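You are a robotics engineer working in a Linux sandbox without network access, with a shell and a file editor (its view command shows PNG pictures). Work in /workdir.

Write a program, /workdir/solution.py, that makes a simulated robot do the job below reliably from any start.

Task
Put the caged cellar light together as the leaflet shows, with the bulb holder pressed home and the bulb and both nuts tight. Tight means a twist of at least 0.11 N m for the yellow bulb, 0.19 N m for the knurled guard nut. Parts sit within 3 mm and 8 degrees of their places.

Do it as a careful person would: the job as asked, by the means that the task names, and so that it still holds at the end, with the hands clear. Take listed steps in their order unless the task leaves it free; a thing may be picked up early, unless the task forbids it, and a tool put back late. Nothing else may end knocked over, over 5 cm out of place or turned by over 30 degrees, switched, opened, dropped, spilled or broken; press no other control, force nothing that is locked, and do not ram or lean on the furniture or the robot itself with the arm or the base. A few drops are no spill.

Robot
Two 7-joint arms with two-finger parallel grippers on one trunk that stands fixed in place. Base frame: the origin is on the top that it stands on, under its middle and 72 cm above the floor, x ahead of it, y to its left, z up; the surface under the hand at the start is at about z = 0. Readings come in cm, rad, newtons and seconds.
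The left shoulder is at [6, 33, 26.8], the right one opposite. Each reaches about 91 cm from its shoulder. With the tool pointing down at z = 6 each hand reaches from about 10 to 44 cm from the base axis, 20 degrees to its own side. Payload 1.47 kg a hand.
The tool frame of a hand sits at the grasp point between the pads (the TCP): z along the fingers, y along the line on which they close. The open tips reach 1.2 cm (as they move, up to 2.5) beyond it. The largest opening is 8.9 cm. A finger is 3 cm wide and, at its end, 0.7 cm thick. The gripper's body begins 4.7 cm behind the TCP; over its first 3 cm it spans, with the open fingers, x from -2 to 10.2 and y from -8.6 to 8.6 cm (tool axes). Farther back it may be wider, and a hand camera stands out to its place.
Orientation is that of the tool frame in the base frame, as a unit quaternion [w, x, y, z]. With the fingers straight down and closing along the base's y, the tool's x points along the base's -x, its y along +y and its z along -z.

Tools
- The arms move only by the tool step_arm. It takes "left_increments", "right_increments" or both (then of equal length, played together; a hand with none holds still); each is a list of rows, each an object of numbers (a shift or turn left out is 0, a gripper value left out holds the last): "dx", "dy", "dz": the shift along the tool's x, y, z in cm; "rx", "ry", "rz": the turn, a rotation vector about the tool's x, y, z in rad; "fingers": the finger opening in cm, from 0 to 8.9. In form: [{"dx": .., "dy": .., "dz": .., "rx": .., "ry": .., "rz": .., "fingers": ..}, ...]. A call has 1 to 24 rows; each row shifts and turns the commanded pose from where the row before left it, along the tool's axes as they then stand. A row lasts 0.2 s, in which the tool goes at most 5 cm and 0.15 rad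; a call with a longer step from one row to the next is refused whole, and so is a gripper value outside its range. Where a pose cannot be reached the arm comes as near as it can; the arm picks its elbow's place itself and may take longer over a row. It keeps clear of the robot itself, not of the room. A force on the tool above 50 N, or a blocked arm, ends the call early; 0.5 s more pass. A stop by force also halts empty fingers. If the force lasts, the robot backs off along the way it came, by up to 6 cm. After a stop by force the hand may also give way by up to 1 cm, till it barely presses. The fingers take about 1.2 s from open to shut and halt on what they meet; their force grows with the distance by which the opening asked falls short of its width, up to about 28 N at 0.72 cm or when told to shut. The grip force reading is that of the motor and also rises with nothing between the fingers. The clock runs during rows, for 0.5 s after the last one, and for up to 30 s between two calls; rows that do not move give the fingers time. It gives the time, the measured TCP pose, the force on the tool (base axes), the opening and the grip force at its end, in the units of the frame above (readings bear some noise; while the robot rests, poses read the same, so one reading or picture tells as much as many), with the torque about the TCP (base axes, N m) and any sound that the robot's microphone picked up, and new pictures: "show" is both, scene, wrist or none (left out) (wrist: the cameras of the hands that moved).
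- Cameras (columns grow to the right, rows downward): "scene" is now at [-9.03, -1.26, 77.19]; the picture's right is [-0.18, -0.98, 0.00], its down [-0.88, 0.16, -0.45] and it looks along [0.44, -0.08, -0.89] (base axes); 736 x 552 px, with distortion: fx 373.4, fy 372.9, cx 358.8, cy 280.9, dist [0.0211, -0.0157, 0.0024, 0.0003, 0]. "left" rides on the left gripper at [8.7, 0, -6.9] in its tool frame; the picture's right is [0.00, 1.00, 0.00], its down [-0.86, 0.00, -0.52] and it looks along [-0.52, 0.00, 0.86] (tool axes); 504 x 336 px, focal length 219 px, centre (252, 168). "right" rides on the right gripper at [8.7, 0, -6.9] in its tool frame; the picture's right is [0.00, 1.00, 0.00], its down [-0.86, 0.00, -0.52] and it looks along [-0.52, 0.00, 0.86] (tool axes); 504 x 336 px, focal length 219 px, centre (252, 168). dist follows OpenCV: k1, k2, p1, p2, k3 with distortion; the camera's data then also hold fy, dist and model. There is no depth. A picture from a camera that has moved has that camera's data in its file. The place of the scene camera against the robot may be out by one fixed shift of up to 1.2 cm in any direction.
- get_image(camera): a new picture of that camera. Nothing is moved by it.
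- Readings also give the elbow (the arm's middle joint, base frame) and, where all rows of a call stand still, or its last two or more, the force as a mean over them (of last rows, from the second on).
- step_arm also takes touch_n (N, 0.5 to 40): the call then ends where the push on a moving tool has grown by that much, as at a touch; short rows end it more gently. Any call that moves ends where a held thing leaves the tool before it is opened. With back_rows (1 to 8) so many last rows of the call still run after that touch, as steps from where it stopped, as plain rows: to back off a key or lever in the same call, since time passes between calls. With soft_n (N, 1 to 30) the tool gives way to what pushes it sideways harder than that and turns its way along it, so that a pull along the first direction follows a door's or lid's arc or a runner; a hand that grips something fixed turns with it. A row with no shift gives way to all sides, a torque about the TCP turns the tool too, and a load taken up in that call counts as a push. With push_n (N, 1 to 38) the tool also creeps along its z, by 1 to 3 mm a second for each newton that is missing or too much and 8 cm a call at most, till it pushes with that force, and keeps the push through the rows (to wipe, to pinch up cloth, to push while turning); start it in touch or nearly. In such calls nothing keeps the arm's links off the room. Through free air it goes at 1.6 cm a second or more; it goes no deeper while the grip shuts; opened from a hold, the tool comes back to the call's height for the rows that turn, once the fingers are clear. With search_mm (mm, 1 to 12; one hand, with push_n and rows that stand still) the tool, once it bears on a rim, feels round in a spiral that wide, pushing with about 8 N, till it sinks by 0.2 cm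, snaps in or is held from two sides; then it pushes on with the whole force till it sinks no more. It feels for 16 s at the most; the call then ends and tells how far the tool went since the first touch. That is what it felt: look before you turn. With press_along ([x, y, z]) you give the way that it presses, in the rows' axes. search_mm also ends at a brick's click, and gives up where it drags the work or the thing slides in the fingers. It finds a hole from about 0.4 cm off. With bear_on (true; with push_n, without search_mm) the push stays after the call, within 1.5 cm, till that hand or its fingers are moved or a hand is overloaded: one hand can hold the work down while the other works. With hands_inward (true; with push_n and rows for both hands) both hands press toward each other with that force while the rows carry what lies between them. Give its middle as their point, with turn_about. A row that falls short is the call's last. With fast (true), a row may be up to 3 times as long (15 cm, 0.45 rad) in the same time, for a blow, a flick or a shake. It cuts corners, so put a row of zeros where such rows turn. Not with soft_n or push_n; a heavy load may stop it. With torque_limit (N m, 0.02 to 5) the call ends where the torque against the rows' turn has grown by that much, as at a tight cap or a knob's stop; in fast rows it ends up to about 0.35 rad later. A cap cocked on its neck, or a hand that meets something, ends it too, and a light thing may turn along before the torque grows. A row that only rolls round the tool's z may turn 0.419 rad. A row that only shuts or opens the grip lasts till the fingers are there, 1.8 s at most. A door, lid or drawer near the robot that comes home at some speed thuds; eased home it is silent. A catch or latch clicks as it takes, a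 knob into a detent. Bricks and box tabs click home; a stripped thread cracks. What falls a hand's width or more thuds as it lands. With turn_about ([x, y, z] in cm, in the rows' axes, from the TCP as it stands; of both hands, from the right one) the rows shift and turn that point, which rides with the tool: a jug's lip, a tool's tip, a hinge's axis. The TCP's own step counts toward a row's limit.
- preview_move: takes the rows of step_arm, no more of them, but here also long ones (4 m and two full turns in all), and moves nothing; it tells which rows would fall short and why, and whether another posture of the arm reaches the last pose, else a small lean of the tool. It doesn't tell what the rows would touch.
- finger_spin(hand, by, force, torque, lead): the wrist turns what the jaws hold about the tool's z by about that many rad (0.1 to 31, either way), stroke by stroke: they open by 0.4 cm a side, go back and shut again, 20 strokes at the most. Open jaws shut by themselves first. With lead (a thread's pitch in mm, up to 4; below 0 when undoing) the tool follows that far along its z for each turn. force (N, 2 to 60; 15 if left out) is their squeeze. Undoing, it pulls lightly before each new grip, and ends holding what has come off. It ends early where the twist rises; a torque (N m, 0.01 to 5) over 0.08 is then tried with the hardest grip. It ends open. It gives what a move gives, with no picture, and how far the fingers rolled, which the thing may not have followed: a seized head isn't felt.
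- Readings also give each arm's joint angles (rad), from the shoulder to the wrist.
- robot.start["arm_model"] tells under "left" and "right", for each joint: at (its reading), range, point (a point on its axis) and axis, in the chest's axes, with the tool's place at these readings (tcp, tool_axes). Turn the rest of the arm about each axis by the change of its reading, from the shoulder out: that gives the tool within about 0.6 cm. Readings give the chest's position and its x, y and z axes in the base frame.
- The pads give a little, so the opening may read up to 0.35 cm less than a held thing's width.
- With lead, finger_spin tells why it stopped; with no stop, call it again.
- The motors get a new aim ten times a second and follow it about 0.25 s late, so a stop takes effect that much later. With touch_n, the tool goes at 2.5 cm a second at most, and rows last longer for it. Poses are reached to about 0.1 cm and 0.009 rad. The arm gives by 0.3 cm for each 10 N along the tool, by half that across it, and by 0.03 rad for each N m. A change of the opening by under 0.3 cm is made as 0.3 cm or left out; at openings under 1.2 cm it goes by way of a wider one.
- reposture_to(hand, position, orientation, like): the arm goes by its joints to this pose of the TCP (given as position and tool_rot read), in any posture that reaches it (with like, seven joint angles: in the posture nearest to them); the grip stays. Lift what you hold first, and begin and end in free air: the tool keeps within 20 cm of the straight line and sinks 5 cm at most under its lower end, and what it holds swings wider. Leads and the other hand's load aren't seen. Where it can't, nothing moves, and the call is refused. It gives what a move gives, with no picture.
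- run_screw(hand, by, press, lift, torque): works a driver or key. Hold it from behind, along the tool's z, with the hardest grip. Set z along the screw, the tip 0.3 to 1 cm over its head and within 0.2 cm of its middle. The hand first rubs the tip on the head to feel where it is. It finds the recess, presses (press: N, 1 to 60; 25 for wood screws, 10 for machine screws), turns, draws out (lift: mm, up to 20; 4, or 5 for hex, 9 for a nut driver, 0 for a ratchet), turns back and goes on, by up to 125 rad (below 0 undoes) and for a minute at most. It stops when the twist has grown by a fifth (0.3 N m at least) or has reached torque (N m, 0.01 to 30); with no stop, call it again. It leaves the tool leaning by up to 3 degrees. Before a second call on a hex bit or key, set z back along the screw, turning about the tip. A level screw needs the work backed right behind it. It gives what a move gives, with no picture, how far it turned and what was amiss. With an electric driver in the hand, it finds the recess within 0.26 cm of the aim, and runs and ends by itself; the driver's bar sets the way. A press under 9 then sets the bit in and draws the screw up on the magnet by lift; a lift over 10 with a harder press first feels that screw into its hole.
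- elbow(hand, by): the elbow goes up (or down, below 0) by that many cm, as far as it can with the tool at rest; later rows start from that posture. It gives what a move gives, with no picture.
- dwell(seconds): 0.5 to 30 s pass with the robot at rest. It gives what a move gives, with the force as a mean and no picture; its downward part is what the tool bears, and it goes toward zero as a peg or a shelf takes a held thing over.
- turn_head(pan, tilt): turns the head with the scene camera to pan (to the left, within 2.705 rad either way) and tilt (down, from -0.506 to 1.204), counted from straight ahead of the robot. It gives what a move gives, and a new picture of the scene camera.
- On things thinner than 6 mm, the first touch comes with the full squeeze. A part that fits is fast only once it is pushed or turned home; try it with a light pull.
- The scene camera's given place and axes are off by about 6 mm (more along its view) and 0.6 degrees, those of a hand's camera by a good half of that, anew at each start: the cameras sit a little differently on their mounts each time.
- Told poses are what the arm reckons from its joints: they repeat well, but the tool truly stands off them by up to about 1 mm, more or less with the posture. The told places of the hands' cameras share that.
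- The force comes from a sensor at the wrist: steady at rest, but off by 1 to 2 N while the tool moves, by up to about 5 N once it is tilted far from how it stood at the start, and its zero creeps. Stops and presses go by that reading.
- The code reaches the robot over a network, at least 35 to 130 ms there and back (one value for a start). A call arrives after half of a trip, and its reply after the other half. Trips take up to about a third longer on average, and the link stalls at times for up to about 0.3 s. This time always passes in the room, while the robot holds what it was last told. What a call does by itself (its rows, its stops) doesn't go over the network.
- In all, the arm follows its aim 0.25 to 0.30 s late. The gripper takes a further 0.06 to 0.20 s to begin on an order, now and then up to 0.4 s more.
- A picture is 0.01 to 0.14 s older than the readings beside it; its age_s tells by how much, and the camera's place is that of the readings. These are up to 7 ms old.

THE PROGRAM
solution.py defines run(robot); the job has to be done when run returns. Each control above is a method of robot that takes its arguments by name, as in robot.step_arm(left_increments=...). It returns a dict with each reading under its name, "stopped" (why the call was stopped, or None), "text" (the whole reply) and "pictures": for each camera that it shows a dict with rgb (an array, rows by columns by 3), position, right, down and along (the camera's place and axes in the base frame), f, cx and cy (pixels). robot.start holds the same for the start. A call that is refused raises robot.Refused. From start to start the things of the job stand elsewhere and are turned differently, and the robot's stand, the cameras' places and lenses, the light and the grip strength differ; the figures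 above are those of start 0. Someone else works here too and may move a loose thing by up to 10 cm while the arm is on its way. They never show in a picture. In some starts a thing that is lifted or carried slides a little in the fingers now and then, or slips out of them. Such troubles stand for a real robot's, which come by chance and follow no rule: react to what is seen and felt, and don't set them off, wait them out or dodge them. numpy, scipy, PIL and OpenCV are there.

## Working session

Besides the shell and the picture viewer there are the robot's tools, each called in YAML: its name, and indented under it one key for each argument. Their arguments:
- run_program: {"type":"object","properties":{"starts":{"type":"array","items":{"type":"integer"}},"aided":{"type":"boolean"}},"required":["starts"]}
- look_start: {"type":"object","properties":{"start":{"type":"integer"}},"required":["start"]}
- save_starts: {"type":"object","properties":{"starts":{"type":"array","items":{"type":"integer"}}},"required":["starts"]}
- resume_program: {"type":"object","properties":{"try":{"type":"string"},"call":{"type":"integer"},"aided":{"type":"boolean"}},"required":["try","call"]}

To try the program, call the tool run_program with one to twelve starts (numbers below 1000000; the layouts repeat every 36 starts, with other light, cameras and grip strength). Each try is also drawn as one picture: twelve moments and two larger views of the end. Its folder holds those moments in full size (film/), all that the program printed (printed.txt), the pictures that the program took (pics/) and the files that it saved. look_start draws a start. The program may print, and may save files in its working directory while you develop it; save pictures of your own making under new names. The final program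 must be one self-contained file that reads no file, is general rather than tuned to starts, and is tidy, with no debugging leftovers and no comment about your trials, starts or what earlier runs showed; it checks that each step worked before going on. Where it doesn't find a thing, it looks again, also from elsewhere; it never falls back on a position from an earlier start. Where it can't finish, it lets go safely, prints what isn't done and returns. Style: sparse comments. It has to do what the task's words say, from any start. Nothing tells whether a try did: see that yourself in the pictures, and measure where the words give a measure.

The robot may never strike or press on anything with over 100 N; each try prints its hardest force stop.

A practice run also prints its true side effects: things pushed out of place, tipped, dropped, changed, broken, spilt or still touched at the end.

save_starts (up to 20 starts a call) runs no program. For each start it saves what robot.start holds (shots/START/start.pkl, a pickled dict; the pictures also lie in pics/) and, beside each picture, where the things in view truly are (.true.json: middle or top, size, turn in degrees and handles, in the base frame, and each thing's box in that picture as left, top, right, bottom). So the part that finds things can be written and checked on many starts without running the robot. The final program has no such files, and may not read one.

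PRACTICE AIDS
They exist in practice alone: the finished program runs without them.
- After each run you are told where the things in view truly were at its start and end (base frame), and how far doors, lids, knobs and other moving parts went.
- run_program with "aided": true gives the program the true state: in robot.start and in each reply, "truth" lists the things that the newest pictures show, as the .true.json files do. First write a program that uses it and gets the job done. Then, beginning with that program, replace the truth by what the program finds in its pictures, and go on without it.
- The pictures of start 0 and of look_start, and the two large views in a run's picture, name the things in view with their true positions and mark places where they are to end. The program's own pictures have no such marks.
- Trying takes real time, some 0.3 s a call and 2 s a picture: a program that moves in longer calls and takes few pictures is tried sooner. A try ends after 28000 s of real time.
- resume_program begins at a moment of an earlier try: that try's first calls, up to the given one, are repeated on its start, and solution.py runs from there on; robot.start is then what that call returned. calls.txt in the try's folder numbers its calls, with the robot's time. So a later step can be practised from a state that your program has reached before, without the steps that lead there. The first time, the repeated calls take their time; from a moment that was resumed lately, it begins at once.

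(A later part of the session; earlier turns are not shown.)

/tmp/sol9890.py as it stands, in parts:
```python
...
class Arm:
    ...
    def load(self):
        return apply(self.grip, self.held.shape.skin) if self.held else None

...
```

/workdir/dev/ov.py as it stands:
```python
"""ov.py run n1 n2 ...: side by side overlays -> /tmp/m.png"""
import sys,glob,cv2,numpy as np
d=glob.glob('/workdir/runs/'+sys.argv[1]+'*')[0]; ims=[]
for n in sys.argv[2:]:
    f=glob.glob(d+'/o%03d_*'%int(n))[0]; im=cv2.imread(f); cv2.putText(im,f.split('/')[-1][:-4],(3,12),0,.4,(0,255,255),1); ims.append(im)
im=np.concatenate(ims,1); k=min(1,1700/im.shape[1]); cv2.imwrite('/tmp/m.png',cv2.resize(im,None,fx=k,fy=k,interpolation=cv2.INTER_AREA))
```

```bash
cd /workdir; cat src/a_geometry.py | sed -n 100,326p
```

```text
def between(A, B, s):
    return pose(A[:3, 3] + s * (B[:3, 3] - A[:3, 3]), rotvec(s * turn_between(A, B)) @ A[:3, :3])


def circle(radius, z, at=(0, 0), count=None, span=(0, 360)):
    """Points and tangents of a level circle or arc."""
    count = count or int(np.clip(radius * 14 * (span[1] - span[0]) / 360, 8, 56))
    a = np.radians(span[0] + (np.arange(count) + 0.5) / count * (span[1] - span[0]))
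    return (np.c_[at[0] + radius * np.cos(a), at[1] + radius * np.sin(a), np.full(count, float(z))],
            np.c_[-np.sin(a), np.cos(a), np.zeros(count)])


def line(a, b, count):
    a, b = np.array(a, float), np.array(b, float)
    s = (np.arange(count)[:, None] + 0.5) / count
    return a + s * (b - a), np.tile(unit(b - a), (count, 1))


def joined(curves):
    return tuple(np.concatenate(c) for c in zip(*curves))


def corners(low, high):
    return np.array(list(itertools.product(*zip(low, high))), float)


def chord(low, high, starts, ways):
    """From how far to how far each ray runs inside a box."""
    ways = np.where(np.abs(ways) < 1e-9, 1e-9, ways)
    a, b = (low - starts) / ways, (high - starts) / ways
    return functools.reduce(np.maximum, np.minimum(a, b).T), functools.reduce(np.minimum, np.maximum(a, b).T)


def box_distance(low, high, points):
    x, y, z = (np.abs(points[..., k] - (low[k] + high[k]) / 2) - (high[k] - low[k]) / 2 for k in range(3))
    inside = np.minimum(np.maximum(np.maximum(x, y), z), 0)
    return np.sqrt(np.maximum(x, 0) ** 2 + np.maximum(y, 0) ** 2 + np.maximum(z, 0) ** 2) + inside


class Body:
    def hides(self, points, ways, lengths):
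        """Which rays from these points pass through the body."""
        near, far = chord(self.low, self.high, points, ways)
        near, far = np.maximum(near, 0.15), np.minimum(far, lengths)
        hit = near < far
        if hit.any():
            along = near[hit, None] + (far - near)[hit, None] * np.linspace(0, 1, 28) ** 1.4
            hit[hit] = self.distance(points[hit, None] + along[..., None] * ways[hit, None]).min(1) < -0.04
        return hit


class Box(Body):
    def __init__(self, a, b, frame=np.eye(4)):
        self.first, self.last, self.frame = np.minimum(a, b), np.maximum(a, b), frame
        self.corners = apply(frame, corners(a, b))
        self.low, self.high = self.corners.min(0), self.corners.max(0)

    def distance(self, points):
        return box_distance(self.first, self.last, local(self.frame, points))

    def hides(self, points, ways, lengths):
        near, far = chord(self.first + 0.03, self.last - 0.03, local(self.frame, points), ways @ self.frame[:3, :3])
        return np.maximum(near, 0) < np.minimum(far, lengths)

    def skin(self, spacing):
        counts = np.ceil((self.last - self.first) / spacing).astype(int)
        grid = np.array(list(itertools.product(*(np.linspace(0, 1, n + 1) for n in counts))))
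        return apply(self.frame, self.first + grid[(grid % 1 == 0).any(1)] * (self.last - self.first))


class Outline:
    """Signed distance to a plane polygon, kept as a table."""
    CELL = 0.04

    def __init__(self, polygon):
        self.low = polygon.min(0) - 3
        size = ((polygon.max(0) + 3 - self.low) / self.CELL).astype(int) + 1
        mask = np.zeros(size[::-1], np.uint8)
        cv2.fillPoly(mask, [np.round((polygon - self.low) / self.CELL * 16).astype(np.int32)], 1, shift=4)
        outside, inside = (cv2.distanceTransform(m, cv2.DIST_L2, cv2.DIST_MASK_PRECISE) for m in (1 - mask, mask))
        self.table = (outside - np.maximum(inside - 1, 0)) * self.CELL

    def distance(self, u, v):
        u, v = (u - self.low[0]) / self.CELL, (v - self.low[1]) / self.CELL
        i, j = np.clip(u, 0, self.table.shape[1] - 1), np.clip(v, 0, self.table.shape[0] - 1)
        return self.table[(j + 0.5).astype(int), (i + 0.5).astype(int)] + np.hypot(u - i, v - j) * self.CELL


class Plate(Body):
    def __init__(self, polygon, bottom, top):
        self.outline = Outline(polygon)
        self.low, self.high = np.r_[polygon.min(0), bottom], np.r_[polygon.max(0), top]

    def distance(self, points):
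        across = self.outline.distance(points[..., 0], points[..., 1])
        along = np.maximum(self.low[2] - points[..., 2], points[..., 2] - self.high[2])
        return np.hypot(np.maximum(across, 0), np.maximum(along, 0)) + np.minimum(np.maximum(across, along), 0)


class Turned(Body):
    """A body of revolution. Its (radius, z) profile runs outward below and inward on top."""

    def __init__(self, profile, at=(0, 0), spacing=0.45):
        self.profile = p = np.array(profile, float)
        self.at, radius = np.array([*at, 0.0]), p[:, 0].max()
        self.low, self.high = self.at + (-radius, -radius, p[:, 1].min()), self.at + (radius, radius, p[:, 1].max())
        solid = p[0, 0] == 0
        self.outline = Outline(np.r_[p, p[::-1] * (-1, 1)] if solid else p)
        ends = p[1:] if solid else np.roll(p, -1, 0)
        sides = ends - p[:len(ends)]
        flanks = []
        for start, side in zip(p, sides):
            if side[1] > 1e-6:
                count = max(1, round(norm(side) / spacing))
                flanks += [(*(start + side * (k + 0.5) / count), *unit(side)) for k in range(count)]
        self.flanks = np.array(flanks)
        self.rims = [circle(*p[k], at) for k in range(len(sides))
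                     if p[k, 0] > 0 and angle(sides[k - 1], sides[k]) > 35]

    def distance(self, points):
        q = points - self.at
        return self.outline.distance(np.hypot(q[..., 0], q[..., 1]), q[..., 2])

    def limbs(self, eye):
        """Points and tangents where the flanks turn away from the eye."""
        e = eye - self.at
        r, z, dr, dz = np.tile(self.flanks, (2, 1)).T
        cosine = (r + dr / dz * (e[2] - z)) / max(np.hypot(e[0], e[1]), 1e-6)
        a = np.arctan2(e[1], e[0]) + np.repeat([1, -1], len(self.flanks)) * np.arccos(np.clip(cosine, -1, 1))
        c, s, real = np.cos(a), np.sin(a), np.abs(cosine) < 1
        points = np.c_[r * c, r * s, z]
        return (points + self.at)[real], unit(np.cross(np.c_[dz * c, dz * s, -dr], points - e))[real]


class Balls(Body):
    def __init__(self, centres, radii):
        self.centres, self.radii = centres, radii
        self.low, self.high = (centres - radii[:, None]).min(0), (centres + radii[:, None]).max(0)

    def distance(self, points):
        squares = (points ** 2).sum(-1)[..., None] - 2 * points @ self.centres.T + (self.centres ** 2).sum(-1)
        return (np.sqrt(np.maximum(squares, 0)) - self.radii).min(-1)


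class Wires:
    def __init__(self, curves, radius):
        (self.points, self.tangents), self.radius = joined(curves), radius

    def limbs(self, eye):
        side = self.radius * unit(np.cross(self.tangents, self.points - eye))
        return np.r_[self.points + side, self.points - side], np.tile(self.tangents, (2, 1))


class Shape:
    """Bodies that are seen, bodies that only take up room, and further edges and a colour to recognise it by."""

    def __init__(self, bodies=(), hull=(), curves=(), wires=(), clear=False, colour=None, paint=()):
        self.bodies, self.opaque, self.clear = [*bodies, *hull], bodies, clear
        self.low, self.high = np.min([b.low for b in self.bodies], 0), np.max([b.high for b in self.bodies], 0)
        self.middle, self.radius = (self.low + self.high) / 2, norm(self.high - self.low) / 2
        self.corners = corners(self.low, self.high)
        turned = [b for b in bodies if isinstance(b, Turned)]
        self.round = [*turned, *wires]
        self.curves = [*curves, *(rim for b in turned for rim in b.rims)]
        self.colour, self.paint = colour, joined(paint)[0] if paint else None

    def distance(self, points):
        return np.minimum.reduce([b.distance(points) for b in self.bodies])

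    def edges(self, eye):
        return joined([*self.curves, *(b.limbs(eye) for b in self.round)])

    def halo(self, eye):
        """Points that are seen just outside the outline."""
        ways = circle(1, 0, count=16)[0] @ swing(Z, eye - self.middle).T
        return self.skin[(self.skin @ ways.T).argmax(0)] + 0.7 * ways

    def skin(self):
        """Points on the outside."""
        points = []
        for body in self.bodies:
            if isinstance(body, Turned):
                rings = np.r_[body.profile, body.flanks[::3, :2]]
                points += [circle(r, z, body.at[:2], 12)[0] for r, z in rings if r > 0]
        return np.concatenate(points + [c[0] for c in self.curves])


class Thing:
    def __init__(self, shape, T=None):
        self.shape, self.T = shape, T

    @property
    def middle(self):
        return apply(self.T, self.shape.middle)

    @property
    def axis(self):
        return self.T[:3, 2]

    def edges(self, eye):
        points, tangents = self.shape.edges(local(self.T, eye))
        return apply(self.T, points), tangents @ self.T[:3, :3].T

    def distance(self, points, within):
        """Distance of each point; beyond `within` only a lower bound."""
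        p = local(self.T, points)
        d = box_distance(self.shape.low, self.shape.high, p)
        near = d < within
        if near.any():
            d[near] = self.shape.distance(p[near])
        return d

    def meets_cone(self, tip, way, spread):
        gap = self.middle - tip
        far = math.sqrt(gap @ gap)
        return far <= self.shape.radius or gap @ way > far * math.cos(min(spread + math.asin(self.shape.radius / far), 3.1))

    def hides(self, points, eye):
        points, eye = local(self.T, points), local(self.T, eye)
        ways, lengths = unit(eye - points), np.linalg.norm(eye - points, axis=1)
        near, far = chord(self.shape.low, self.shape.high, points, ways)
        hidden, through = np.zeros(len(points), bool), np.maximum(near, 0) < np.minimum(far, lengths)
        if through.any():
            for body in self.shape.opaque:
                hidden[through] |= body.hides(points[through], ways[through], lengths[through])
        return hidden
```

```bash
cd /workdir; cat src/d_vision.py; cat src/f_search.py
```

```text
from c_kinematics import *  # build: drop

BINS = 8


class Mount:
    """How a camera really sits on its hand, against what is told, and how it renders the table's grey."""
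    SLACK = 0.35, 0.35, 0.7, 0.006, 0.006, 0.006

    def __init__(self):
        self.offset, self.grey = np.zeros(6), (0.0, 0.0)


class View:
    """A picture, with the parts of the robot that stood in its way."""

    def __init__(self, shot, mount, tool, width, blockers):
        self.rgb, self.mount, self.tool, self.width = np.asarray(shot['rgb']), mount, tool, width
        self.blockers = [Thing(hand(width)[0], tool), *blockers]
        self.image = cv2.GaussianBlur(self.rgb.astype(np.float32), (0, 0), 0.7)
        red, green, blue = cv2.split(np.log(cv2.GaussianBlur(self.image, (0, 0), 0.9) + 8))
        self.hues = np.dstack([red - green, 2.2 * green - 1.2 * red - blue])
        u, _, v = np.linalg.svd(np.array([shot['right'], shot['down'], shot['along']]).T)
        self.told, self.focus = pose(shot['position'], u @ v), shot['f']
        self.centre, self.size = np.array([shot['cx'], shot['cy']]) - 0.5, np.array(self.rgb.shape[1::-1])
        self.maps, self.offset, self.corrected = {}, None, None

    @property
    def T(self):
        if self.offset is not self.mount.offset:
            self.offset, self.corrected = self.mount.offset, nudged(self.told, self.mount.offset)
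        return self.corrected

    @property
    def eye(self):
        return self.T[:3, 3]

    def glass_image(self):
        """The picture with its tint brought out, in which glass has an outline and shadows have little."""
        return np.dstack([0.5 * self.image, 250 * np.clip(self.hues[..., 1] - self.mount.grey[1], -0.04, 0.14)])

    def project(self, points):
        q = local(self.T, points)
        return q[..., :2] / np.maximum(q[..., 2:], 0.1) * self.focus + self.centre

    def shows(self, points, others=()):
        pixels, eye = self.project(points), self.eye
        seen = ((pixels > 3) & (pixels < self.size - 4)).all(1)
        if seen.any():
            ways = unit(points[seen] - eye)
            way = unit(ways.sum(0))
            spread = math.acos(min((ways @ way).min(), 1))
            for thing in [*self.blockers, *others]:
                if thing.T is not None and thing.meets_cone(eye, way, spread):
                    seen[seen] = ~thing.hides(points[seen], eye)
        return seen

    def normals(self, points, tangents):
        return unit(self.project(points + 0.01 * tangents) - self.project(points))[:, ::-1] * (1, -1)

    def outline(self, thing, others):
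        """The edge points of a thing that are in sight, and their normals in the picture."""
        points, tangents = thing.edges(self.eye)
        seen = self.shows(points, [thing] * (not thing.shape.clear) + [t for t in others if t is not thing])
        return points[seen], self.normals(points[seen], tangents[seen])

    def pad_outline(self):
        points, tangents = pad_edges(self.width)
        points = apply(self.tool, points)
        return points, self.normals(points, tangents @ self.tool[:3, :3].T)

    def sample(self, image, pixels):
        pixels = np.asarray(pixels, np.float32)
        return cv2.remap(image, pixels[..., 0], pixels[..., 1], cv2.INTER_LINEAR, borderMode=cv2.BORDER_REPLICATE)

    def nearest_edges(self, points, normals, reach, glass=False):
        """How far along each normal the likeliest edge lies, and how clear it is."""
        steps = np.arange(-reach - 1, reach + 1.01, 0.5)
        lines = self.project(points)[:, None] + steps[:, None] * normals[:, None]
        aside = 1.2 * normals[:, None, ::-1] * (1, -1)
        left, middle, right = (self.sample(self.glass_image if glass else self.image, lines + k * aside)
                               for k in (-1, 0, 1))
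        profile = (left + middle + right) / 3
        slope = np.linalg.norm(profile[:, 2:] - profile[:, :-2], axis=2)
        skew = np.linalg.norm(right - left, axis=2)[:, 2:-2] / 2.4
        before, here, after = slope[:, :-2], slope[:, 1:-1], slope[:, 2:]
        strength = np.maximum(here - 1.5 * skew - (0.7 if glass else 1.5), 0)
        strength = (here >= before) * (here > after) * strength / (strength + (2 if glass else 5))
        best = np.arange(len(points)), (strength * np.exp(-(steps[2:-2] / reach) ** 2 * 1.4)).argmax(1)
        bend = np.minimum(before - 2 * here + after, -1e-6)[best]
        return steps[2:-2][best[1]] + np.clip(0.25 * (before - after)[best] / bend, -0.25, 0.25), strength[best]

    def edge_map(self, spread, glass):
        """For each direction, how much more of an edge there is near each pixel than in other directions."""
        if (spread, glass) not in self.maps:
            image = 1.5 * self.glass_image if glass else self.image
            du, dv = (cv2.Sobel(image, -1, *order) / 8 for order in ((1, 0), (0, 1)))
            double = (du ** 2 - dv ** 2 + 2j * du * dv).sum(2)
            slope, direction = np.sqrt(np.abs(double)), np.angle(double) / 2
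            grid = np.dstack(np.meshgrid(*map(np.arange, self.size)))
            across = np.dstack([np.cos(direction), np.sin(direction)])
            crest = (slope >= self.sample(slope, grid + across)) & (slope >= self.sample(slope, grid - across))
            strength = np.maximum(slope - 2.5, 0)
            strength = crest * strength / (strength + 4)
            disc = cv2.getStructuringElement(cv2.MORPH_ELLIPSE, (2 * spread + 1,) * 2)
            maps = []
            for k in range(BINS):
                aligned = strength * np.maximum(np.cos(2 * (direction - np.pi * k / BINS)), 0) ** 3
                maps.append(cv2.GaussianBlur(cv2.dilate(aligned.astype(np.float32), disc), (0, 0), 0.5 * spread))
            self.maps[spread, glass] = np.pad(maps - 0.6 * np.mean(maps, 0), ((0, 0), (1, 1), (1, 1))).astype(np.float16)
        return self.maps[spread, glass]

    def colour_map(self, colour):
        if (colour, self.mount.grey) not in self.maps:
            hues, (low, high) = self.hues - self.mount.grey, np.transpose(colour[:2])
            inside = np.minimum(hues - low, high - hues).min(2)
            self.maps[colour, self.mount.grey] = np.pad(np.clip(0.5 + inside / colour[2], 0, 1), 1)[None].astype(np.float16)
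        return self.maps[colour, self.mount.grey]

    def answers(self, maps, layers, points, shifts):
        """The mean of the maps at the points, for each shift of them."""
        T = self.T
        a, b = local(T, points).T.astype(np.float32), (shifts @ T[:3, :3]).T.astype(np.float32)
        scale = np.float32(self.focus) / np.maximum(a[2] + b[2, :, None], 1)
        u, v = (np.clip((a[k] + b[k, :, None]) * scale + np.float32(self.centre[k] + 1.5), 0, self.size[k] + 1)
                .astype(np.int32) for k in (0, 1))
        return maps.take((layers * maps.shape[1] + v) * maps.shape[2] + u).sum(1, np.float32) / max(len(points), 1)

    def edge_answers(self, thing, shifts, spread, count=48):
        points, tangents = thing.edges(self.eye)
        some = np.linspace(0, len(points) - 1, min(len(points), 2 * count)).astype(int)
        some = some[thing.shape.clear | ~thing.hides(points[some], self.eye)]
        some = some[::max(1, round(len(some) / count))]
        normals = self.normals(points[some], tangents[some])
        bins = np.round(np.arctan2(normals[:, 1], normals[:, 0]) / np.pi * BINS).astype(np.int32) % BINS
        return self.answers(self.edge_map(spread, thing.shape.clear), bins, points[some], shifts)

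    def colour_answers(self, thing, shifts):
        """How much more of its colour there is on the thing than around it."""
        shape, maps = thing.shape, self.colour_map(thing.shape.colour)
        return (self.answers(maps, 0, apply(thing.T, shape.paint), shifts)
                - self.answers(maps, 0, apply(thing.T, shape.halo(local(thing.T, self.eye))), shifts))


class Unknown:
    """Things whose common pose is to be fitted: how far it may be off along and about the axes of a frame."""

    def __init__(self, things, slack, frame=None):
        self.things, self.slack = things, np.array(slack, float)
        self.frame = pose(things[0].middle) if frame is None else frame
        self.starts, self.step = [inverse(self.frame) @ thing.T for thing in things], np.zeros(6)

    def update(self, change):
        self.step += change
        for thing, start in zip(self.things, self.starts):
            thing.T = nudged(self.frame, self.step) @ start


def fit(unknowns, views, others=(), reaches=(5, 4, 3, 2, 2), calibrate=False):
    """Moves the things, and on request the camera mounts, until their edges lie on those in the pictures."""
    mounts = list(dict.fromkeys(view.mount for view in views)) if calibrate else []
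    targets = [(i, thing) for i, unknown in enumerate(unknowns) for thing in unknown.things]
    others = list(dict.fromkeys([*others, *(thing for _, thing in targets)]))
    first_mount, first_view = 6 * len(unknowns), 6 * (len(unknowns) + len(mounts))
    slack = np.concatenate([*(u.slack for u in unknowns), *[Mount.SLACK] * len(mounts), np.full(3 * len(views), 0.05)])
    outlines = {}
    for step, reach in enumerate(reaches):
        rows, misses, weights = [], [], []
        for (i, thing), (j, view) in itertools.product(targets + [(0, None)] * calibrate, enumerate(views)):
            place = thing.T if thing else view.tool
            if step % 2 == 0:
                points, normals = view.outline(thing, others) if thing else view.pad_outline()
                outlines[thing, view] = local(place, points), normals
            points, normals = apply(place, outlines[thing, view][0]), outlines[thing, view][1]
            if len(points) < 4:
                continue
            miss, weight = view.nearest_edges(points, normals, reach, thing and thing.shape.clear)
            T = view.T
            q = local(T, points)
            pull = np.c_[normals, -(normals * q[:, :2]).sum(1) / q[:, 2]] * view.focus / q[:, 2:]
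            J = np.zeros((len(points), len(slack)))
            if thing:
                frame, shift = unknowns[i].frame, unknowns[i].step[:3]
                own = pull @ T[:3, :3].T @ frame[:3, :3]
                J[:, 6 * i:6 * i + 6] = np.c_[own, np.cross(local(frame, points) - shift, own)]
                J[:, first_view + 3 * j:first_view + 3 * j + 3] = pull
            if calibrate:
                k = first_mount + 6 * mounts.index(view.mount)
                J[:, k:k + 6] = -np.c_[pull, np.cross(q, pull)]
            rows.append(J), misses.append(miss), weights.append(weight)
        if not rows:
            return
        J, miss, weight = map(np.concatenate, (rows, misses, weights))
        now = np.concatenate([*(u.step for u in unknowns), *(m.offset for m in mounts), np.zeros(3 * len(views))])
        change = np.zeros(len(slack))
        for _ in range(5):
            trust = weight / (1 + ((miss - J @ change) / (0.3 * reach)) ** 2) / (0.5 * reach) ** 2
            change = np.linalg.solve(J.T @ (J * trust[:, None]) + np.diag(slack ** -2),
                                     J.T @ (trust * miss) - now / slack ** 2)
        for i, unknown in enumerate(unknowns):
            unknown.update(change[6 * i:6 * i + 6])
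        for k, mount in enumerate(mounts):
            mount.offset = mount.offset + change[first_mount + 6 * k:first_mount + 6 * k + 6]


def agreement(thing, views, others=()):
    """The share of the thing's visible edges that the pictures bear out."""
    found, count = 0.0, 15
    for view in views:
        points, normals = view.outline(thing, others)
        if len(points):
            miss, strength = view.nearest_edges(points, normals, 2, thing.shape.clear)
            found, count = found + (strength * np.exp(-miss ** 2 / 1.5)).sum(), count + len(points)
    return found / count


def contrast(thing, views, others=()):
    """The share of the thing that shows its colour, less that of its surroundings."""
    others, found, count = [t for t in others if t is not thing], 0.0, 0.2
    for view in views:
        seen = view.shows(apply(thing.T, thing.shape.paint), others).mean() ** 2
        found, count = found + seen * view.colour_answers(thing, np.zeros((1, 3)))[0], count + seen
    return found / count


def likeness(thing, views, others=()):
    edges = agreement(thing, views, others)
    return (edges + 0.7 * contrast(thing, views, others)) / 2 if thing.shape.colour else edges


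def sweep(shape, R, places, views, sights, grid):
    """How well the shape matches the pictures in attitude R with its middle at each of the places."""
    total, seen = np.zeros(len(places)), np.full(len(places), 0.7)
    _, tiles = np.unique(np.floor(places[:, :2] / 14) @ (100, 1), return_inverse=True)
    for tile in range(tiles.max() + 1):
        index = np.flatnonzero(tiles == tile)
        middle = places[index].mean(0)
        model = Thing(shape, pose(middle - R @ shape.middle, R))
        for view, sight in zip(views, sights):
            chosen = index[sight[index]]
            if len(chosen):
                spread = int(np.clip(round(0.85 * grid * view.focus / norm(view.eye - middle)), 2, 6))
                total[chosen] += view.edge_answers(model, places[chosen] - middle, spread)
                if shape.colour:
                    total[chosen] += 0.5 * view.colour_answers(model, places[chosen] - middle)
                seen[chosen] += 1
    return total / seen
from e_arm import *  # build: drop

SURE = 0.3


def lattice(centre, reach, grid):
    axes = [c + grid * np.arange(-int(r / grid), int(r / grid) + 1) for c, r in zip(centre, np.broadcast_to(reach, 2))]
    return np.stack(np.meshgrid(*axes, indexing='ij'), -1)


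def level(xy, z):
    return np.concatenate([xy, np.broadcast_to(z, xy.shape[:-1])[..., None]], -1)


@functools.cache
def board_heights():
    xy = lattice((0, 0), (11, 31), 0.2)
    heights = np.zeros(xy.shape[:2])
    for z in (BOARD_TOP, 1.87, 2.0, 3.2, 4.22, 5.5):
        heights[np.minimum(BOARD.distance(level(xy, z - 0.1)), BASE.distance(level(xy, z - 0.1))) < 0] = z
    return heights


def ground(board, points):
    """The height of the table, the board or what is fixed on it under the points."""
    heights = board_heights()
    i, j = np.moveaxis((local(board.T, points)[..., :2] + (11.1, 31.1)) / 0.2, -1, 0).astype(int)
    return heights[np.clip(i, 0, heights.shape[0] - 1), np.clip(j, 0, heights.shape[1] - 1)]


def peaks(scores, places, count, apart):
    """For each of the best places, its two best pairs of attitude and place."""
    best = scores.max(0)
    for _ in range(count):
        gaps = np.linalg.norm(places[:, :2] - places[best.argmax(), :2], axis=1)
        if np.isinf(best.max()):
            return
        near = np.flatnonzero(gaps < 1.1)
        yield [(a, near[scores[a, near].argmax()]) for a in np.argsort(-scores[:, near].max(1))[:2]]
        best[gaps < apart] = -np.inf


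def standing_guesses(shape, yaws, xy, grid, views, others, count):
    """Likely poses of something large that stands on the table."""
    places = level(xy.reshape(-1, 2), shape.middle[2])
    sights, turns = [np.ones(len(places), bool)] * len(views), [turn(Z, yaw) for yaw in yaws]
    scores = np.array([sweep(shape, R, places, views, sights, grid) for R in turns])
    return [pose(places[j] - turns[a] @ shape.middle, turns[a]) for (a, j), _ in peaks(scores, places, count, 3)]


def resting_guesses(shape, tilts, xy, grid, board, views, others, count):
    """Likely poses, in pairs, of a round part that lies about."""
    places = level(xy.reshape(-1, 2), 0.0)
    places[:, 2] = ground(board, places) + min(shape.middle[2], shape.high[0])
    sights = np.array([view.shows(places, others) for view in views])
    keep = sights.any(0) & (np.min([t.distance(places + 0.3 * Z, 1) for t in others], 0) > 0)
    if shape.colour:
        radius, maps = shape.high[0], [view.colour_map(shape.colour) for view in views]
        spot, around = np.r_[circle(0.5 * radius, 0)[0], circle(0.85 * radius, 0)[0]], circle(1.5 * radius + 0.8, 0)[0]
        votes = sum(sight * (view.answers(m, 0, spot, places) - view.answers(m, 0, around, places))
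                    for view, sight, m in zip(views, sights, maps)) * keep / (sights.sum(0) + 0.7)
        near = 0.3 * (shape.high[2] - shape.low[2]) + 0.9
        blobs = [j for (_, j), in peaks(votes[None], places, count, near + 1) if votes[j] >= 0.4 * votes.max()]
        keep &= np.linalg.norm(places[:, None, :2] - places[blobs, :2], axis=2).min(1) < near
    places, sights = places[keep], sights[:, keep]
    if not len(places):
        return []
    skin, turns, middles = shape.skin - shape.middle, [], []
    for tilt in tilts:
        steps = int(np.pi * np.sin(np.radians(tilt)) * np.linalg.norm(skin, axis=1).max() / grid) + 1
        for R in (turn(Z, 360 * k / steps) @ turn(Y, tilt) for k in range(steps)):
            low = skin @ R.T
            low = low[np.argsort(low[:, 2])[:60]]
            turns.append(R)
            middles.append(level(places[:, :2], (ground(board, places[:, None] + low) - low[:, 2]).max(1)))
    scores = np.array([sweep(shape, R, middle, views, sights, grid) for R, middle in zip(turns, middles)])
    return [[pose(middles[a][j] - turns[a] @ shape.middle, turns[a]) for a, j in pair]
            for pair in peaks(scores, places, count, 2.5)]


def overlaps(thing, others):
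    points = apply(thing.T, thing.shape.skin)
    return any(t.distance(points, 0).min() < -1.3 or t.shape is thing.shape and norm(t.middle - thing.middle) < 1.6
               for t in others)


def search(part, centre, reach, board, views, others):
    """The likeliest pose of the part within reach of the centre, and how like the part it looks."""
    others = [t for t in others if t is not part]
    grid, wide = 0.25 + 0.075 * part.size, np.max(reach) > 3
    xy, best, score = lattice(centre[:2], reach, grid), None, 0.0
    for tilts in (part.tilts[:1], part.tilts[1:]) if wide else [part.tilts]:
        pairs = resting_guesses(part.core, tilts, xy, grid, board, views, others, 3 if wide else 1)
        for T in itertools.chain(*pairs, [] if part.T is None else [part.T]):
            thing = Thing(part.core, T)
            fit([Unknown([thing], (1, 1, 0.5, 0.3, 0.3, 0.3))], views, others)
            found = 0 if overlaps(thing, others) else likeness(thing, views, others)
            if found > score:
                best, score = thing.T, found
        if score > 1.35 * SURE:
            break
    return (keyed_pose(part, best, board, views, others) if score and part.key else best), score


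def keyed_pose(part, T, board, views, others):
    """Pose T turned about the part's axis to fit its key; square to the board where nothing else is seen."""
    T = pose(T[:3, 3], swing(Z, T[:3, 2]) @ board.T[:3, :3])
    scores = {a: agreement(Thing(part.key, T @ pose(R=turn(Z, a))), views, [*others, Thing(part.core, T)])
              + 0.12 * (a == 0) for a in range(-88, 92, 4)}
    thing = Thing(part.shape, T @ pose(R=turn(Z, max(scores, key=scores.get))))
    fit([Unknown([thing], (0.5, 0.5, 0.3, 0.1, 0.1, 0.05))], views, others)
    return thing.T


def settle(part, board, views, others, reaches=(3, 2, 2)):
    """Fits a part that lies about; one that nearly stands or nearly touches the ground is taken to do so."""
    up = Z * np.sign(part.axis[2])
    slack = 0.5, 0.5, 0.2, 0.08, 0.08, 0.03
    if angle(part.axis, up) < 4 + 8 / part.size:
        R, skin = swing(part.axis, up) @ part.T[:3, :3], part.core.skin
        T = pose(part.middle - R @ part.shape.middle, R)
        skin = apply(T, skin)
        gap = (skin[:, 2] - ground(board, skin)).min()
        if abs(gap) < 0.4:
            part.T, slack = shifted(T, -gap * Z), (0.5, 0.5, 0.01, 0.002, 0.002, 0.03)
    fit([Unknown([part], slack)], views, others, reaches)


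def slide_guesses(part, pinch, views):
    """Likely poses of a part that has slid and turned between the pads; these close along the y of `pinch`."""
    slides = lattice((0, 0), 1.6, 0.25).reshape(-1, 2) @ pinch[:3, [0, 2]].T
    turns = [turn(pinch[:3, 1], a) for a in range(-28, 29, 7)]
    starts = [pose(pinch[:3, 3] + R @ (part.T[:3, 3] - pinch[:3, 3]), R @ part.T[:3, :3]) for R in turns]
    scores = np.array([sweep(part.shape, T[:3, :3], apply(T, part.shape.middle) + slides, views,
                             [np.ones(len(slides), bool)] * len(views), 0.2) for T in starts])
    return [shifted(starts[a], slides[scores[a].argmax()]) for a in {4, *np.argsort(-scores.max(1))[:2]}]
```

```bash
cd /workdir; grep -nE "TROUBLE|PLAN bulb|LOCATED bulb|STOP" runs/047_start29/log.txt | head -40 | cut -c1-200; grep -i leaflet runs/047_start29/*.txt | cut -c1-300 | head; python - <<'E'
import pickle,numpy as np,json,glob
np.set_printoptions(precision=2,suppress=True)
for r in sorted(glob.glob('/workdir/runs/04[467]_start*')):
    s=int(r.split('start')[1])
    try: d=pickle.load(open(r+'/snap_explored.pkl','rb'))
    except Exception as e: continue
    T=d['things'][4]
    tr=[t for t in json.load(open(glob.glob(f'/workdir/shots/{s}/pics/*scene.true.json')[0]))] if 1 else None
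    if isinstance(tr,list) and tr and isinstance(tr[0],str): tr=json.load(open(glob.glob(f'/workdir/shots/{s}/pics/*scene.true.json')[0]))['things']
    L=[t for t in tr if 'leaflet' in t.get('name','')]
    print(r[-11:],None if T is None else (T[:3,3],round(np.degrees(np.arctan2(T[1,0],T[0,0])),1)),[{k:v for k,v in l.items() if k not in('name','box')} for l in L][:1])
E
```

```text
49:LOCATED bulb holder [ 36.26 -26.03   3.2 ] tilt 0.0 yaw -0.0 like 0.51 o001 cpu 26
50:PLAN bulb holder right cost 0.7 gap 0.0 tilts 0 0 final cpu 26
67:TROUBLE the bulb holder has left the hand
115:TROUBLE the collar has left the hand
146:LOCATED bulb [52.94 -5.35  1.21] tilt 82.1 yaw -104.5 like 0.62 o003 cpu 40
147:PLAN bulb right cost 3.2 gap 0.0 tilts 37 45 final cpu 42
154:  #139 t261 step_a r 5 {'touch_n': 5} [ 50.65 -11.92   3.72] F [-0.4 -0.6  0.7] Tz 0.030 w 5.8 STOP stopped in row 5 (right hand): touch
156:TROUBLE the hand did not come round the bulb
168:LOCATED bulb [52.94 -5.42  1.21] tilt 82.1 yaw -105.3 like 0.56 o004 cpu 45
169:PLAN bulb right cost 3.2 gap 0.0 tilts 37 45 final cpu 47
175:  #160 t295 step_a r 4 {'touch_n': 5} [ 50.65 -11.92   3.71] F [ 0.6 -0.1 -0.3] Tz 0.070 w 5.8 STOP stopped in row 4 (right hand): touch
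177:TROUBLE the hand did not come round the bulb
188:LOCATED bulb [52.93 -5.38  1.21] tilt 82.4 yaw -105.5 like 0.56 o005 cpu 50
189:PLAN bulb right cost 4.0 gap 0.0 tilts 28 54 final cpu 52
195:  #180 t329 step_a r 5 {'touch_n': 5} [ 50.94 -12.02   4.16] F [-0.5 -0.2  0.3] Tz 0.050 w 5.8 STOP stopped in row 5 (right hand): touch
197:TROUBLE the hand did not come round the bulb
229:TROUBLE the gasket has left the hand
268:TROUBLE reposture_to was refused: it found no way there; nothing moved
272:TROUBLE reposture_to was refused: it found no way there; nothing moved
286:TROUBLE the globe has left the hand
333:TROUBLE the guard has left the hand
380:TROUBLE the left nut has left the hand
428:TROUBLE the right nut has left the hand
460:LOCATED bulb holder [ 36.33 -26.02   3.2 ] tilt 0.0 yaw -0.0 like 0.57 o011 cpu 116
461:PLAN bulb holder right cost 0.7 gap 0.0 tilts 0 0 final cpu 116
481:  #448 t805 step_a r 5 {'touch_n': 6} [ 31.29 -10.96  10.05] F [ 0.6 -0.6  0.5] Tz 0.050 w 3.53 STOP stopped in row 5 (right hand): touch
484:  #451 t824 step_a r 6 {'touch_n': 6} [ 31.35 -10.92   9.51] F [ 0.3  0.2 -0.3] Tz -0.040 w 3.53 STOP stopped in row 3 (right hand): touch
527:  #498 t888 step_a r 8 {'touch_n': 6} [ 31.28 -10.79  11.39] F [ 0.7 -0.2 -1. ] Tz 0.000 w 4.68 STOP stopped in row 4 (right hand): touch
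552:LOCATED bulb [52.96 -5.41  1.2 ] tilt 81.8 yaw -104.6 like 0.56 o020 cpu 131
553:PLAN bulb right cost 3.9 gap 0.0 tilts 28 54 final cpu 135
560:  #532 t959 step_a r 4 {'touch_n': 5} [ 51.   -11.94   4.21] F [ 1.1 -0.5 -0.2] Tz 0.100 w 5.83 STOP stopped in row 4 (right hand): touch
562:TROUBLE the hand did not come round the bulb
573:LOCATED bulb [52.95 -5.4   1.17] tilt 82.0 yaw -105.6 like 0.56 o021 cpu 140
574:PLAN bulb right cost 3.9 gap 0.0 tilts 28 54 final cpu 144
580:  #552 t996 step_a r 4 {'touch_n': 5} [ 51.03 -11.94   4.06] F [ 0.5 -0.1 -0.5] Tz 0.050 w 5.83 STOP stopped in row 4 (right hand): touch
582:TROUBLE the hand did not come round the bulb
593:LOCATED bulb [52.95 -5.43  1.17] tilt 82.2 yaw -105.0 like 0.57 o022 cpu 148
594:PLAN bulb right cost 4.2 gap 0.0 tilts 37 45 final cpu 151
600:  #572 t1033 step_a r 5 {'touch_n': 5} [ 50.88 -12.34   3.7 ] F [-0.1 -0.4  0.1] Tz 0.100 w 5.83 STOP stopped in row 5 (right hand): touch
615:  #589 t1057 step_a r 5 {'touch_n': 6} [31.22 -9.67 14.51] F [ 0.3 -0.6 -0.2] Tz -0.120 w 4.09 STOP stopped in row 5 (right hand): touch
runs/047_start29/log.txt:BOARD [ 31.29 -11.06  -0.01] tilt 0.0 yaw -0.0 base [ 31.28 -11.02   0.01] tilt 0.0 yaw -0.0 leaflet True [array([-0.06, -0.11,  0.16,  0.09, -0.18, -0.12]), array([-0.13,  0.21,  0.01, -0.07, -0.13,  0.3 ])]
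/044_start0 (array([ 63.71, -14.88,   0.04]), np.float64(-0.8)) [{'centre': [63.3, -15.0, 13.3], 'size': [42.0, 19.3, 26.5], 'yaw': -91.0, 'tilt': 0, 'foot_top_z': [0.0, 26.5]}]
044_start10 (array([58.13, -2.28,  0.1 ]), np.float64(-2.1)) [{'centre': [57.7, -1.8, 13.3], 'size': [42.0, 19.3, 26.5], 'yaw': -92.0, 'tilt': 0, 'foot_top_z': [0.0, 26.5]}]
044_start11 (array([ 63.13, -15.44,   0.12]), np.float64(2.9)) [{'centre': [62.7, -15.7, 13.3], 'size': [42.0, 19.3, 26.5], 'yaw': -88.0, 'tilt': 0, 'foot_top_z': [0.0, 26.5]}]
/044_start2 (array([62.52, -9.81,  0.11]), np.float64(1.5)) [{'centre': [62.3, -10.1, 13.3], 'size': [42.0, 19.3, 26.5], 'yaw': -89.0, 'tilt': 0, 'foot_top_z': [0.0, 26.5]}]
044_start21 (array([59.96, -7.14,  0.1 ]), np.float64(-0.5)) [{'centre': [59.5, -6.8, 13.3], 'size': [42.0, 19.3, 26.5], 'yaw': -90.0, 'tilt': 0, 'foot_top_z': [0.0, 26.5]}]
044_start22 (array([58.14, -5.34,  0.13]), np.float64(2.5)) [{'centre': [57.8, -5.6, 13.3], 'size': [42.0, 19.3, 26.5], 'yaw': -88.0, 'tilt': 0, 'foot_top_z': [0.0, 26.5]}]
/044_start3 (array([63.92, -5.67,  0.1 ]), np.float64(0.5)) [{'centre': [63.4, -6.0, 13.3], 'size': [42.0, 19.3, 26.5], 'yaw': -90.0, 'tilt': 0, 'foot_top_z': [0.0, 26.5]}]
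044_start34 (array([ 63.06, -32.38,   0.06]), np.float64(0.8)) []
/044_start4 (array([ 55.15, -31.33,   0.06]), np.float64(1.6)) [{'centre': [54.9, -31.2, 13.3], 'size': [42.0, 19.3, 26.5], 'yaw': -87.0, 'tilt': 0, 'foot_top_z': [0.0, 26.5]}]
/044_start6 (array([ 58.76, -10.69,   0.07]), np.float64(0.3)) [{'centre': [58.4, -11.0, 13.3], 'size': [42.0, 19.3, 26.5], 'yaw': -90.0, 'tilt': 0, 'foot_top_z': [0.0, 26.5]}]
/044_start7 (array([ 59.4 , -19.27,   0.05]), np.float64(0.2)) [{'centre': [59.0, -19.1, 13.3], 'size': [42.0, 19.3, 26.5], 'yaw': -90.0, 'tilt': 0, 'foot_top_z': [0.0, 26.5]}]
/044_start8 (array([58.84, -5.63,  0.06]), np.float64(0.2)) [{'centre': [58.4, -6.0, 13.3], 'size': [42.0, 19.3, 26.5], 'yaw': -90.0, 'tilt': 0, 'foot_top_z': [0.0, 26.5]}]
046_start12 (array([57.83, -3.05,  0.21]), np.float64(-0.1)) [{'centre': [57.8, -3.1, 13.3], 'size': [42.0, 19.3, 26.5], 'yaw': -90.0, 'tilt': 0, 'foot_top_z': [0.0, 26.5]}]
046_start14 (array([58.67, -3.97,  0.13]), np.float64(0.5)) [{'centre': [58.3, -4.3, 13.3], 'size': [42.0, 19.3, 26.5], 'yaw': -90.0, 'tilt': 0, 'foot_top_z': [0.0, 26.5]}]
046_start15 (array([ 61.14, -16.07,   0.06]), np.float64(-2.4)) [{'centre': [60.9, -15.8, 13.3], 'size': [42.0, 19.3, 26.5], 'yaw': -91.0, 'tilt': 0, 'foot_top_z': [0.0, 26.5]}]
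046_start17 (array([ 57.12, -15.47,   0.07]), np.float64(10.6)) [{'centre': [56.7, -15.2, 13.3], 'size': [42.0, 19.3, 26.5], 'yaw': -79.0, 'tilt': 0, 'foot_top_z': [0.0, 26.5]}]
046_start21 (array([59.97, -7.13,  0.09]), np.float64(-0.4)) [{'centre': [59.5, -6.8, 13.3], 'size': [42.0, 19.3, 26.5], 'yaw': -90.0, 'tilt': 0, 'foot_top_z': [0.0, 26.5]}]
046_start22 (array([58.14, -5.37,  0.11]), np.float64(2.4)) [{'centre': [57.8, -5.6, 13.3], 'size': [42.0, 19.3, 26.5], 'yaw': -88.0, 'tilt': 0, 'foot_top_z': [0.0, 26.5]}]
046_start23 (array([ 62.85, -15.04,   0.06]), np.float64(-2.0)) [{'centre': [62.4, -14.9, 13.3], 'size': [42.0, 19.3, 26.5], 'yaw': -92.0, 'tilt': 0, 'foot_top_z': [0.0, 26.5]}]
046_start24 (array([ 57.29, -10.3 ,   0.04]), np.float64(0.7)) [{'centre': [57.0, -10.0, 13.3], 'size': [42.0, 19.3, 26.5], 'yaw': -89.0, 'tilt': 0, 'foot_top_z': [0.0, 26.5]}]
046_start25 (array([ 60.56, -20.75,   0.04]), np.float64(-2.5)) [{'centre': [60.3, -20.5, 13.3], 'size': [42.0, 19.3, 26.5], 'yaw': -91.0, 'tilt': 0, 'foot_top_z': [0.0, 26.5]}]
/046_start4 (array([ 55.35, -32.05,   0.08]), np.float64(2.7)) [{'centre': [54.9, -31.2, 13.3], 'size': [42.0, 19.3, 26.5], 'yaw': -87.0, 'tilt': 0, 'foot_top_z': [0.0, 26.5]}]
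/046_start5 (array([ 59.14, -13.96,   0.07]), np.float64(-6.0)) [{'centre': [58.8, -13.4, 13.3], 'size': [42.0, 19.3, 26.5], 'yaw': -96.0, 'tilt': 0, 'foot_top_z': [0.0, 26.5]}]
/046_start9 (array([ 62.88, -16.45,   0.12]), np.float64(-2.1)) [{'centre': [62.4, -16.7, 13.3], 'size': [42.0, 19.3, 26.5], 'yaw': -93.0, 'tilt': 0, 'foot_top_z': [0.0, 26.5]}]
047_start16 (array([58.04, -6.8 ,  0.08]), np.float64(-1.0)) [{'centre': [57.6, -7.0, 13.3], 'size': [42.0, 19.3, 26.5], 'yaw': -91.0, 'tilt': 0, 'foot_top_z': [0.0, 26.5]}]
047_start18 (array([ 62.07, -18.69,   0.07]), np.float64(1.1)) [{'centre': [61.6, -18.5, 13.3], 'size': [42.0, 19.3, 26.5], 'yaw': -89.0, 'tilt': 0, 'foot_top_z': [0.0, 26.5]}]
047_start19 (array([62.97, -4.74,  0.08]), np.float64(-0.2)) [{'centre': [62.5, -5.1, 13.3], 'size': [42.0, 19.3, 26.5], 'yaw': -91.0, 'tilt': 0, 'foot_top_z': [0.0, 26.5]}]
047_start20 (array([ 61.45, -14.16,   0.12]), np.float64(-2.9)) [{'centre': [61.2, -14.5, 13.3], 'size': [42.0, 19.3, 26.5], 'yaw': -93.0, 'tilt': 0, 'foot_top_z': [0.0, 26.5]}]
047_start26 (array([56.88, -1.51,  0.08]), np.float64(5.1)) [{'centre': [56.4, -1.2, 13.3], 'size': [42.0, 19.3, 26.5], 'yaw': -85.0, 'tilt': 0, 'foot_top_z': [0.0, 26.5]}]
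047_start27 (array([ 55.72, -30.8 ,   0.06]), np.float64(1.4)) [{'centre': [55.4, -30.7, 13.3], 'size': [42.0, 19.3, 26.5], 'yaw': -89.0, 'tilt': 0, 'foot_top_z': [0.0, 26.5]}]
047_start28 (array([57.04, -7.87,  0.15]), np.float64(3.2)) [{'centre': [56.7, -7.5, 13.3], 'size': [42.0, 19.3, 26.5], 'yaw': -86.0, 'tilt': 0, 'foot_top_z': [0.0, 26.5]}]
047_start29 (array([ 63.77, -10.19,   0.05]), np.float64(0.9)) [{'centre': [63.4, -10.5, 13.3], 'size': [42.0, 19.3, 26.5], 'yaw': -89.0, 'tilt': 0, 'foot_top_z': [0.0, 26.5]}]
```

```bash
cd /workdir; sed -n 146,157p runs/047_start29/log.txt | cut -c1-220; sed -n 594,604p runs/047_start29/log.txt | cut -c1-220; ls runs/047_start29/pics | head -40 | tr '\n' ' '; python dev/ov.py 047_start29 3
```

```text
LOCATED bulb [52.94 -5.35  1.21] tilt 82.1 yaw -104.5 like 0.62 o003 cpu 40
PLAN bulb right cost 3.2 gap 0.0 tilts 37 45 final cpu 42
  #132 t250 repost r   [47.   -7.63 21.13] F [ 0.1 -0.5 -0.5] Tz 0.030 w 0.0 
  #133 t252 step_a r 1  [47.   -7.75 21.11] F [ 0.2 -0.6 -0.1] Tz 0.030 w 5.8 
  #134 t254 repost r   [46.4  -9.16 24.22] F [ 0.5 -0.7 -0.2] Tz 0.040 w 5.8 
  #135 t255 repost r   [ 50.68 -11.94  19.09] F [ 0.1 -0.5 -0.2] Tz 0.040 w 5.8 
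  #136 t256 repost r   [ 50.68 -11.79   9.  ] F [ 0.3 -0.5 -0.2] Tz 0.070 w 5.8 
  #138 t259 step_a r 8 {'touch_n': 6} [ 50.66 -11.88   4.35] F [ 0.4 -0.1  0.3] Tz 0.060 w 5.8 
  #139 t261 step_a r 5 {'touch_n': 5} [ 50.65 -11.92   3.72] F [-0.4 -0.6  0.7] Tz 0.030 w 5.8 STOP stopped in row 5 (right hand): touch
  #140 t263 step_a r 9  [ 50.67 -11.85   9.02] F [ 0.2 -0.5 -0.2] Tz 0.050 w 5.8 
TROUBLE the hand did not come round the bulb
  #141 t265 repost r   [ 50.62 -11.82  18.98] F [ 0.5 -0.5  0.1] Tz 0.080 w 5.8 
PLAN bulb right cost 4.2 gap 0.0 tilts 37 45 final cpu 151
  #566 t1024 repost r   [49.18 -4.98 21.11] F [ 0.3 -0.3 -0.6] Tz -0.030 w 5.83 
  #567 t1026 repost r   [47.17 -6.36 24.42] F [ 0.9 -0.5 -0.5] Tz 0.010 w 5.83 
  #568 t1027 repost r   [ 50.88 -12.36  19.53] F [ 0.8 -0.2 -0.4] Tz 0.080 w 5.83 
  #569 t1029 repost r   [ 50.87 -12.38   9.47] F [ 0.9 -0.4 -0.3] Tz 0.100 w 5.83 
  #571 t1031 step_a r 8 {'touch_n': 6} [ 50.93 -12.33   4.73] F [ 0.8 -0.4 -0.5] Tz 0.090 w 5.83 
  #572 t1033 step_a r 5 {'touch_n': 5} [ 50.88 -12.34   3.7 ] F [-0.1 -0.4  0.1] Tz 0.100 w 5.83 STOP stopped in row 5 (right hand): touch
  #573 t1035 step_a r 1  [ 50.92 -12.36   3.72] F [ 0.7 -0.7 -0.1] Tz 0.080 w 4.09 
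  #574 t1037 step_a r 5 {'touch_n': 12} [ 50.88 -12.36   5.7 ] F [ 0.5 -0.3 -0.5] Tz 0.050 w 4.09 
  #575 t1038 step_a r 4  [ 50.84 -12.4    9.69] F [ 0.8 -0.6 -0.5] Tz 0.090 w 4.09 
  #576 t1040 repost r   [ 50.89 -12.36  22.28] F [ 1.2 -1.  -0.7] Tz 0.130 w 4.09 
000_left.json 000_left.png 000_right.json 000_right.png 000_scene.json 000_scene.png 005_left.json 005_left.png 011_right.json 011_right.png 018_left.json 018_left.png 021_left.json 021_left.png 024_left.json 024_left.png 027_left.json 027_left.png 032_right.json 032_right.png 035_right.json 035_right.png 037_right.json 037_right.png 039_right.json 039_right.png 042_right.json 042_right.png 045_right.json 045_right.png 051_right.json 051_right.png 058_right.json 058_right.png 062_right.json 062_right.png 077_left.json 077_left.png 079_left.json 079_left.png 
```

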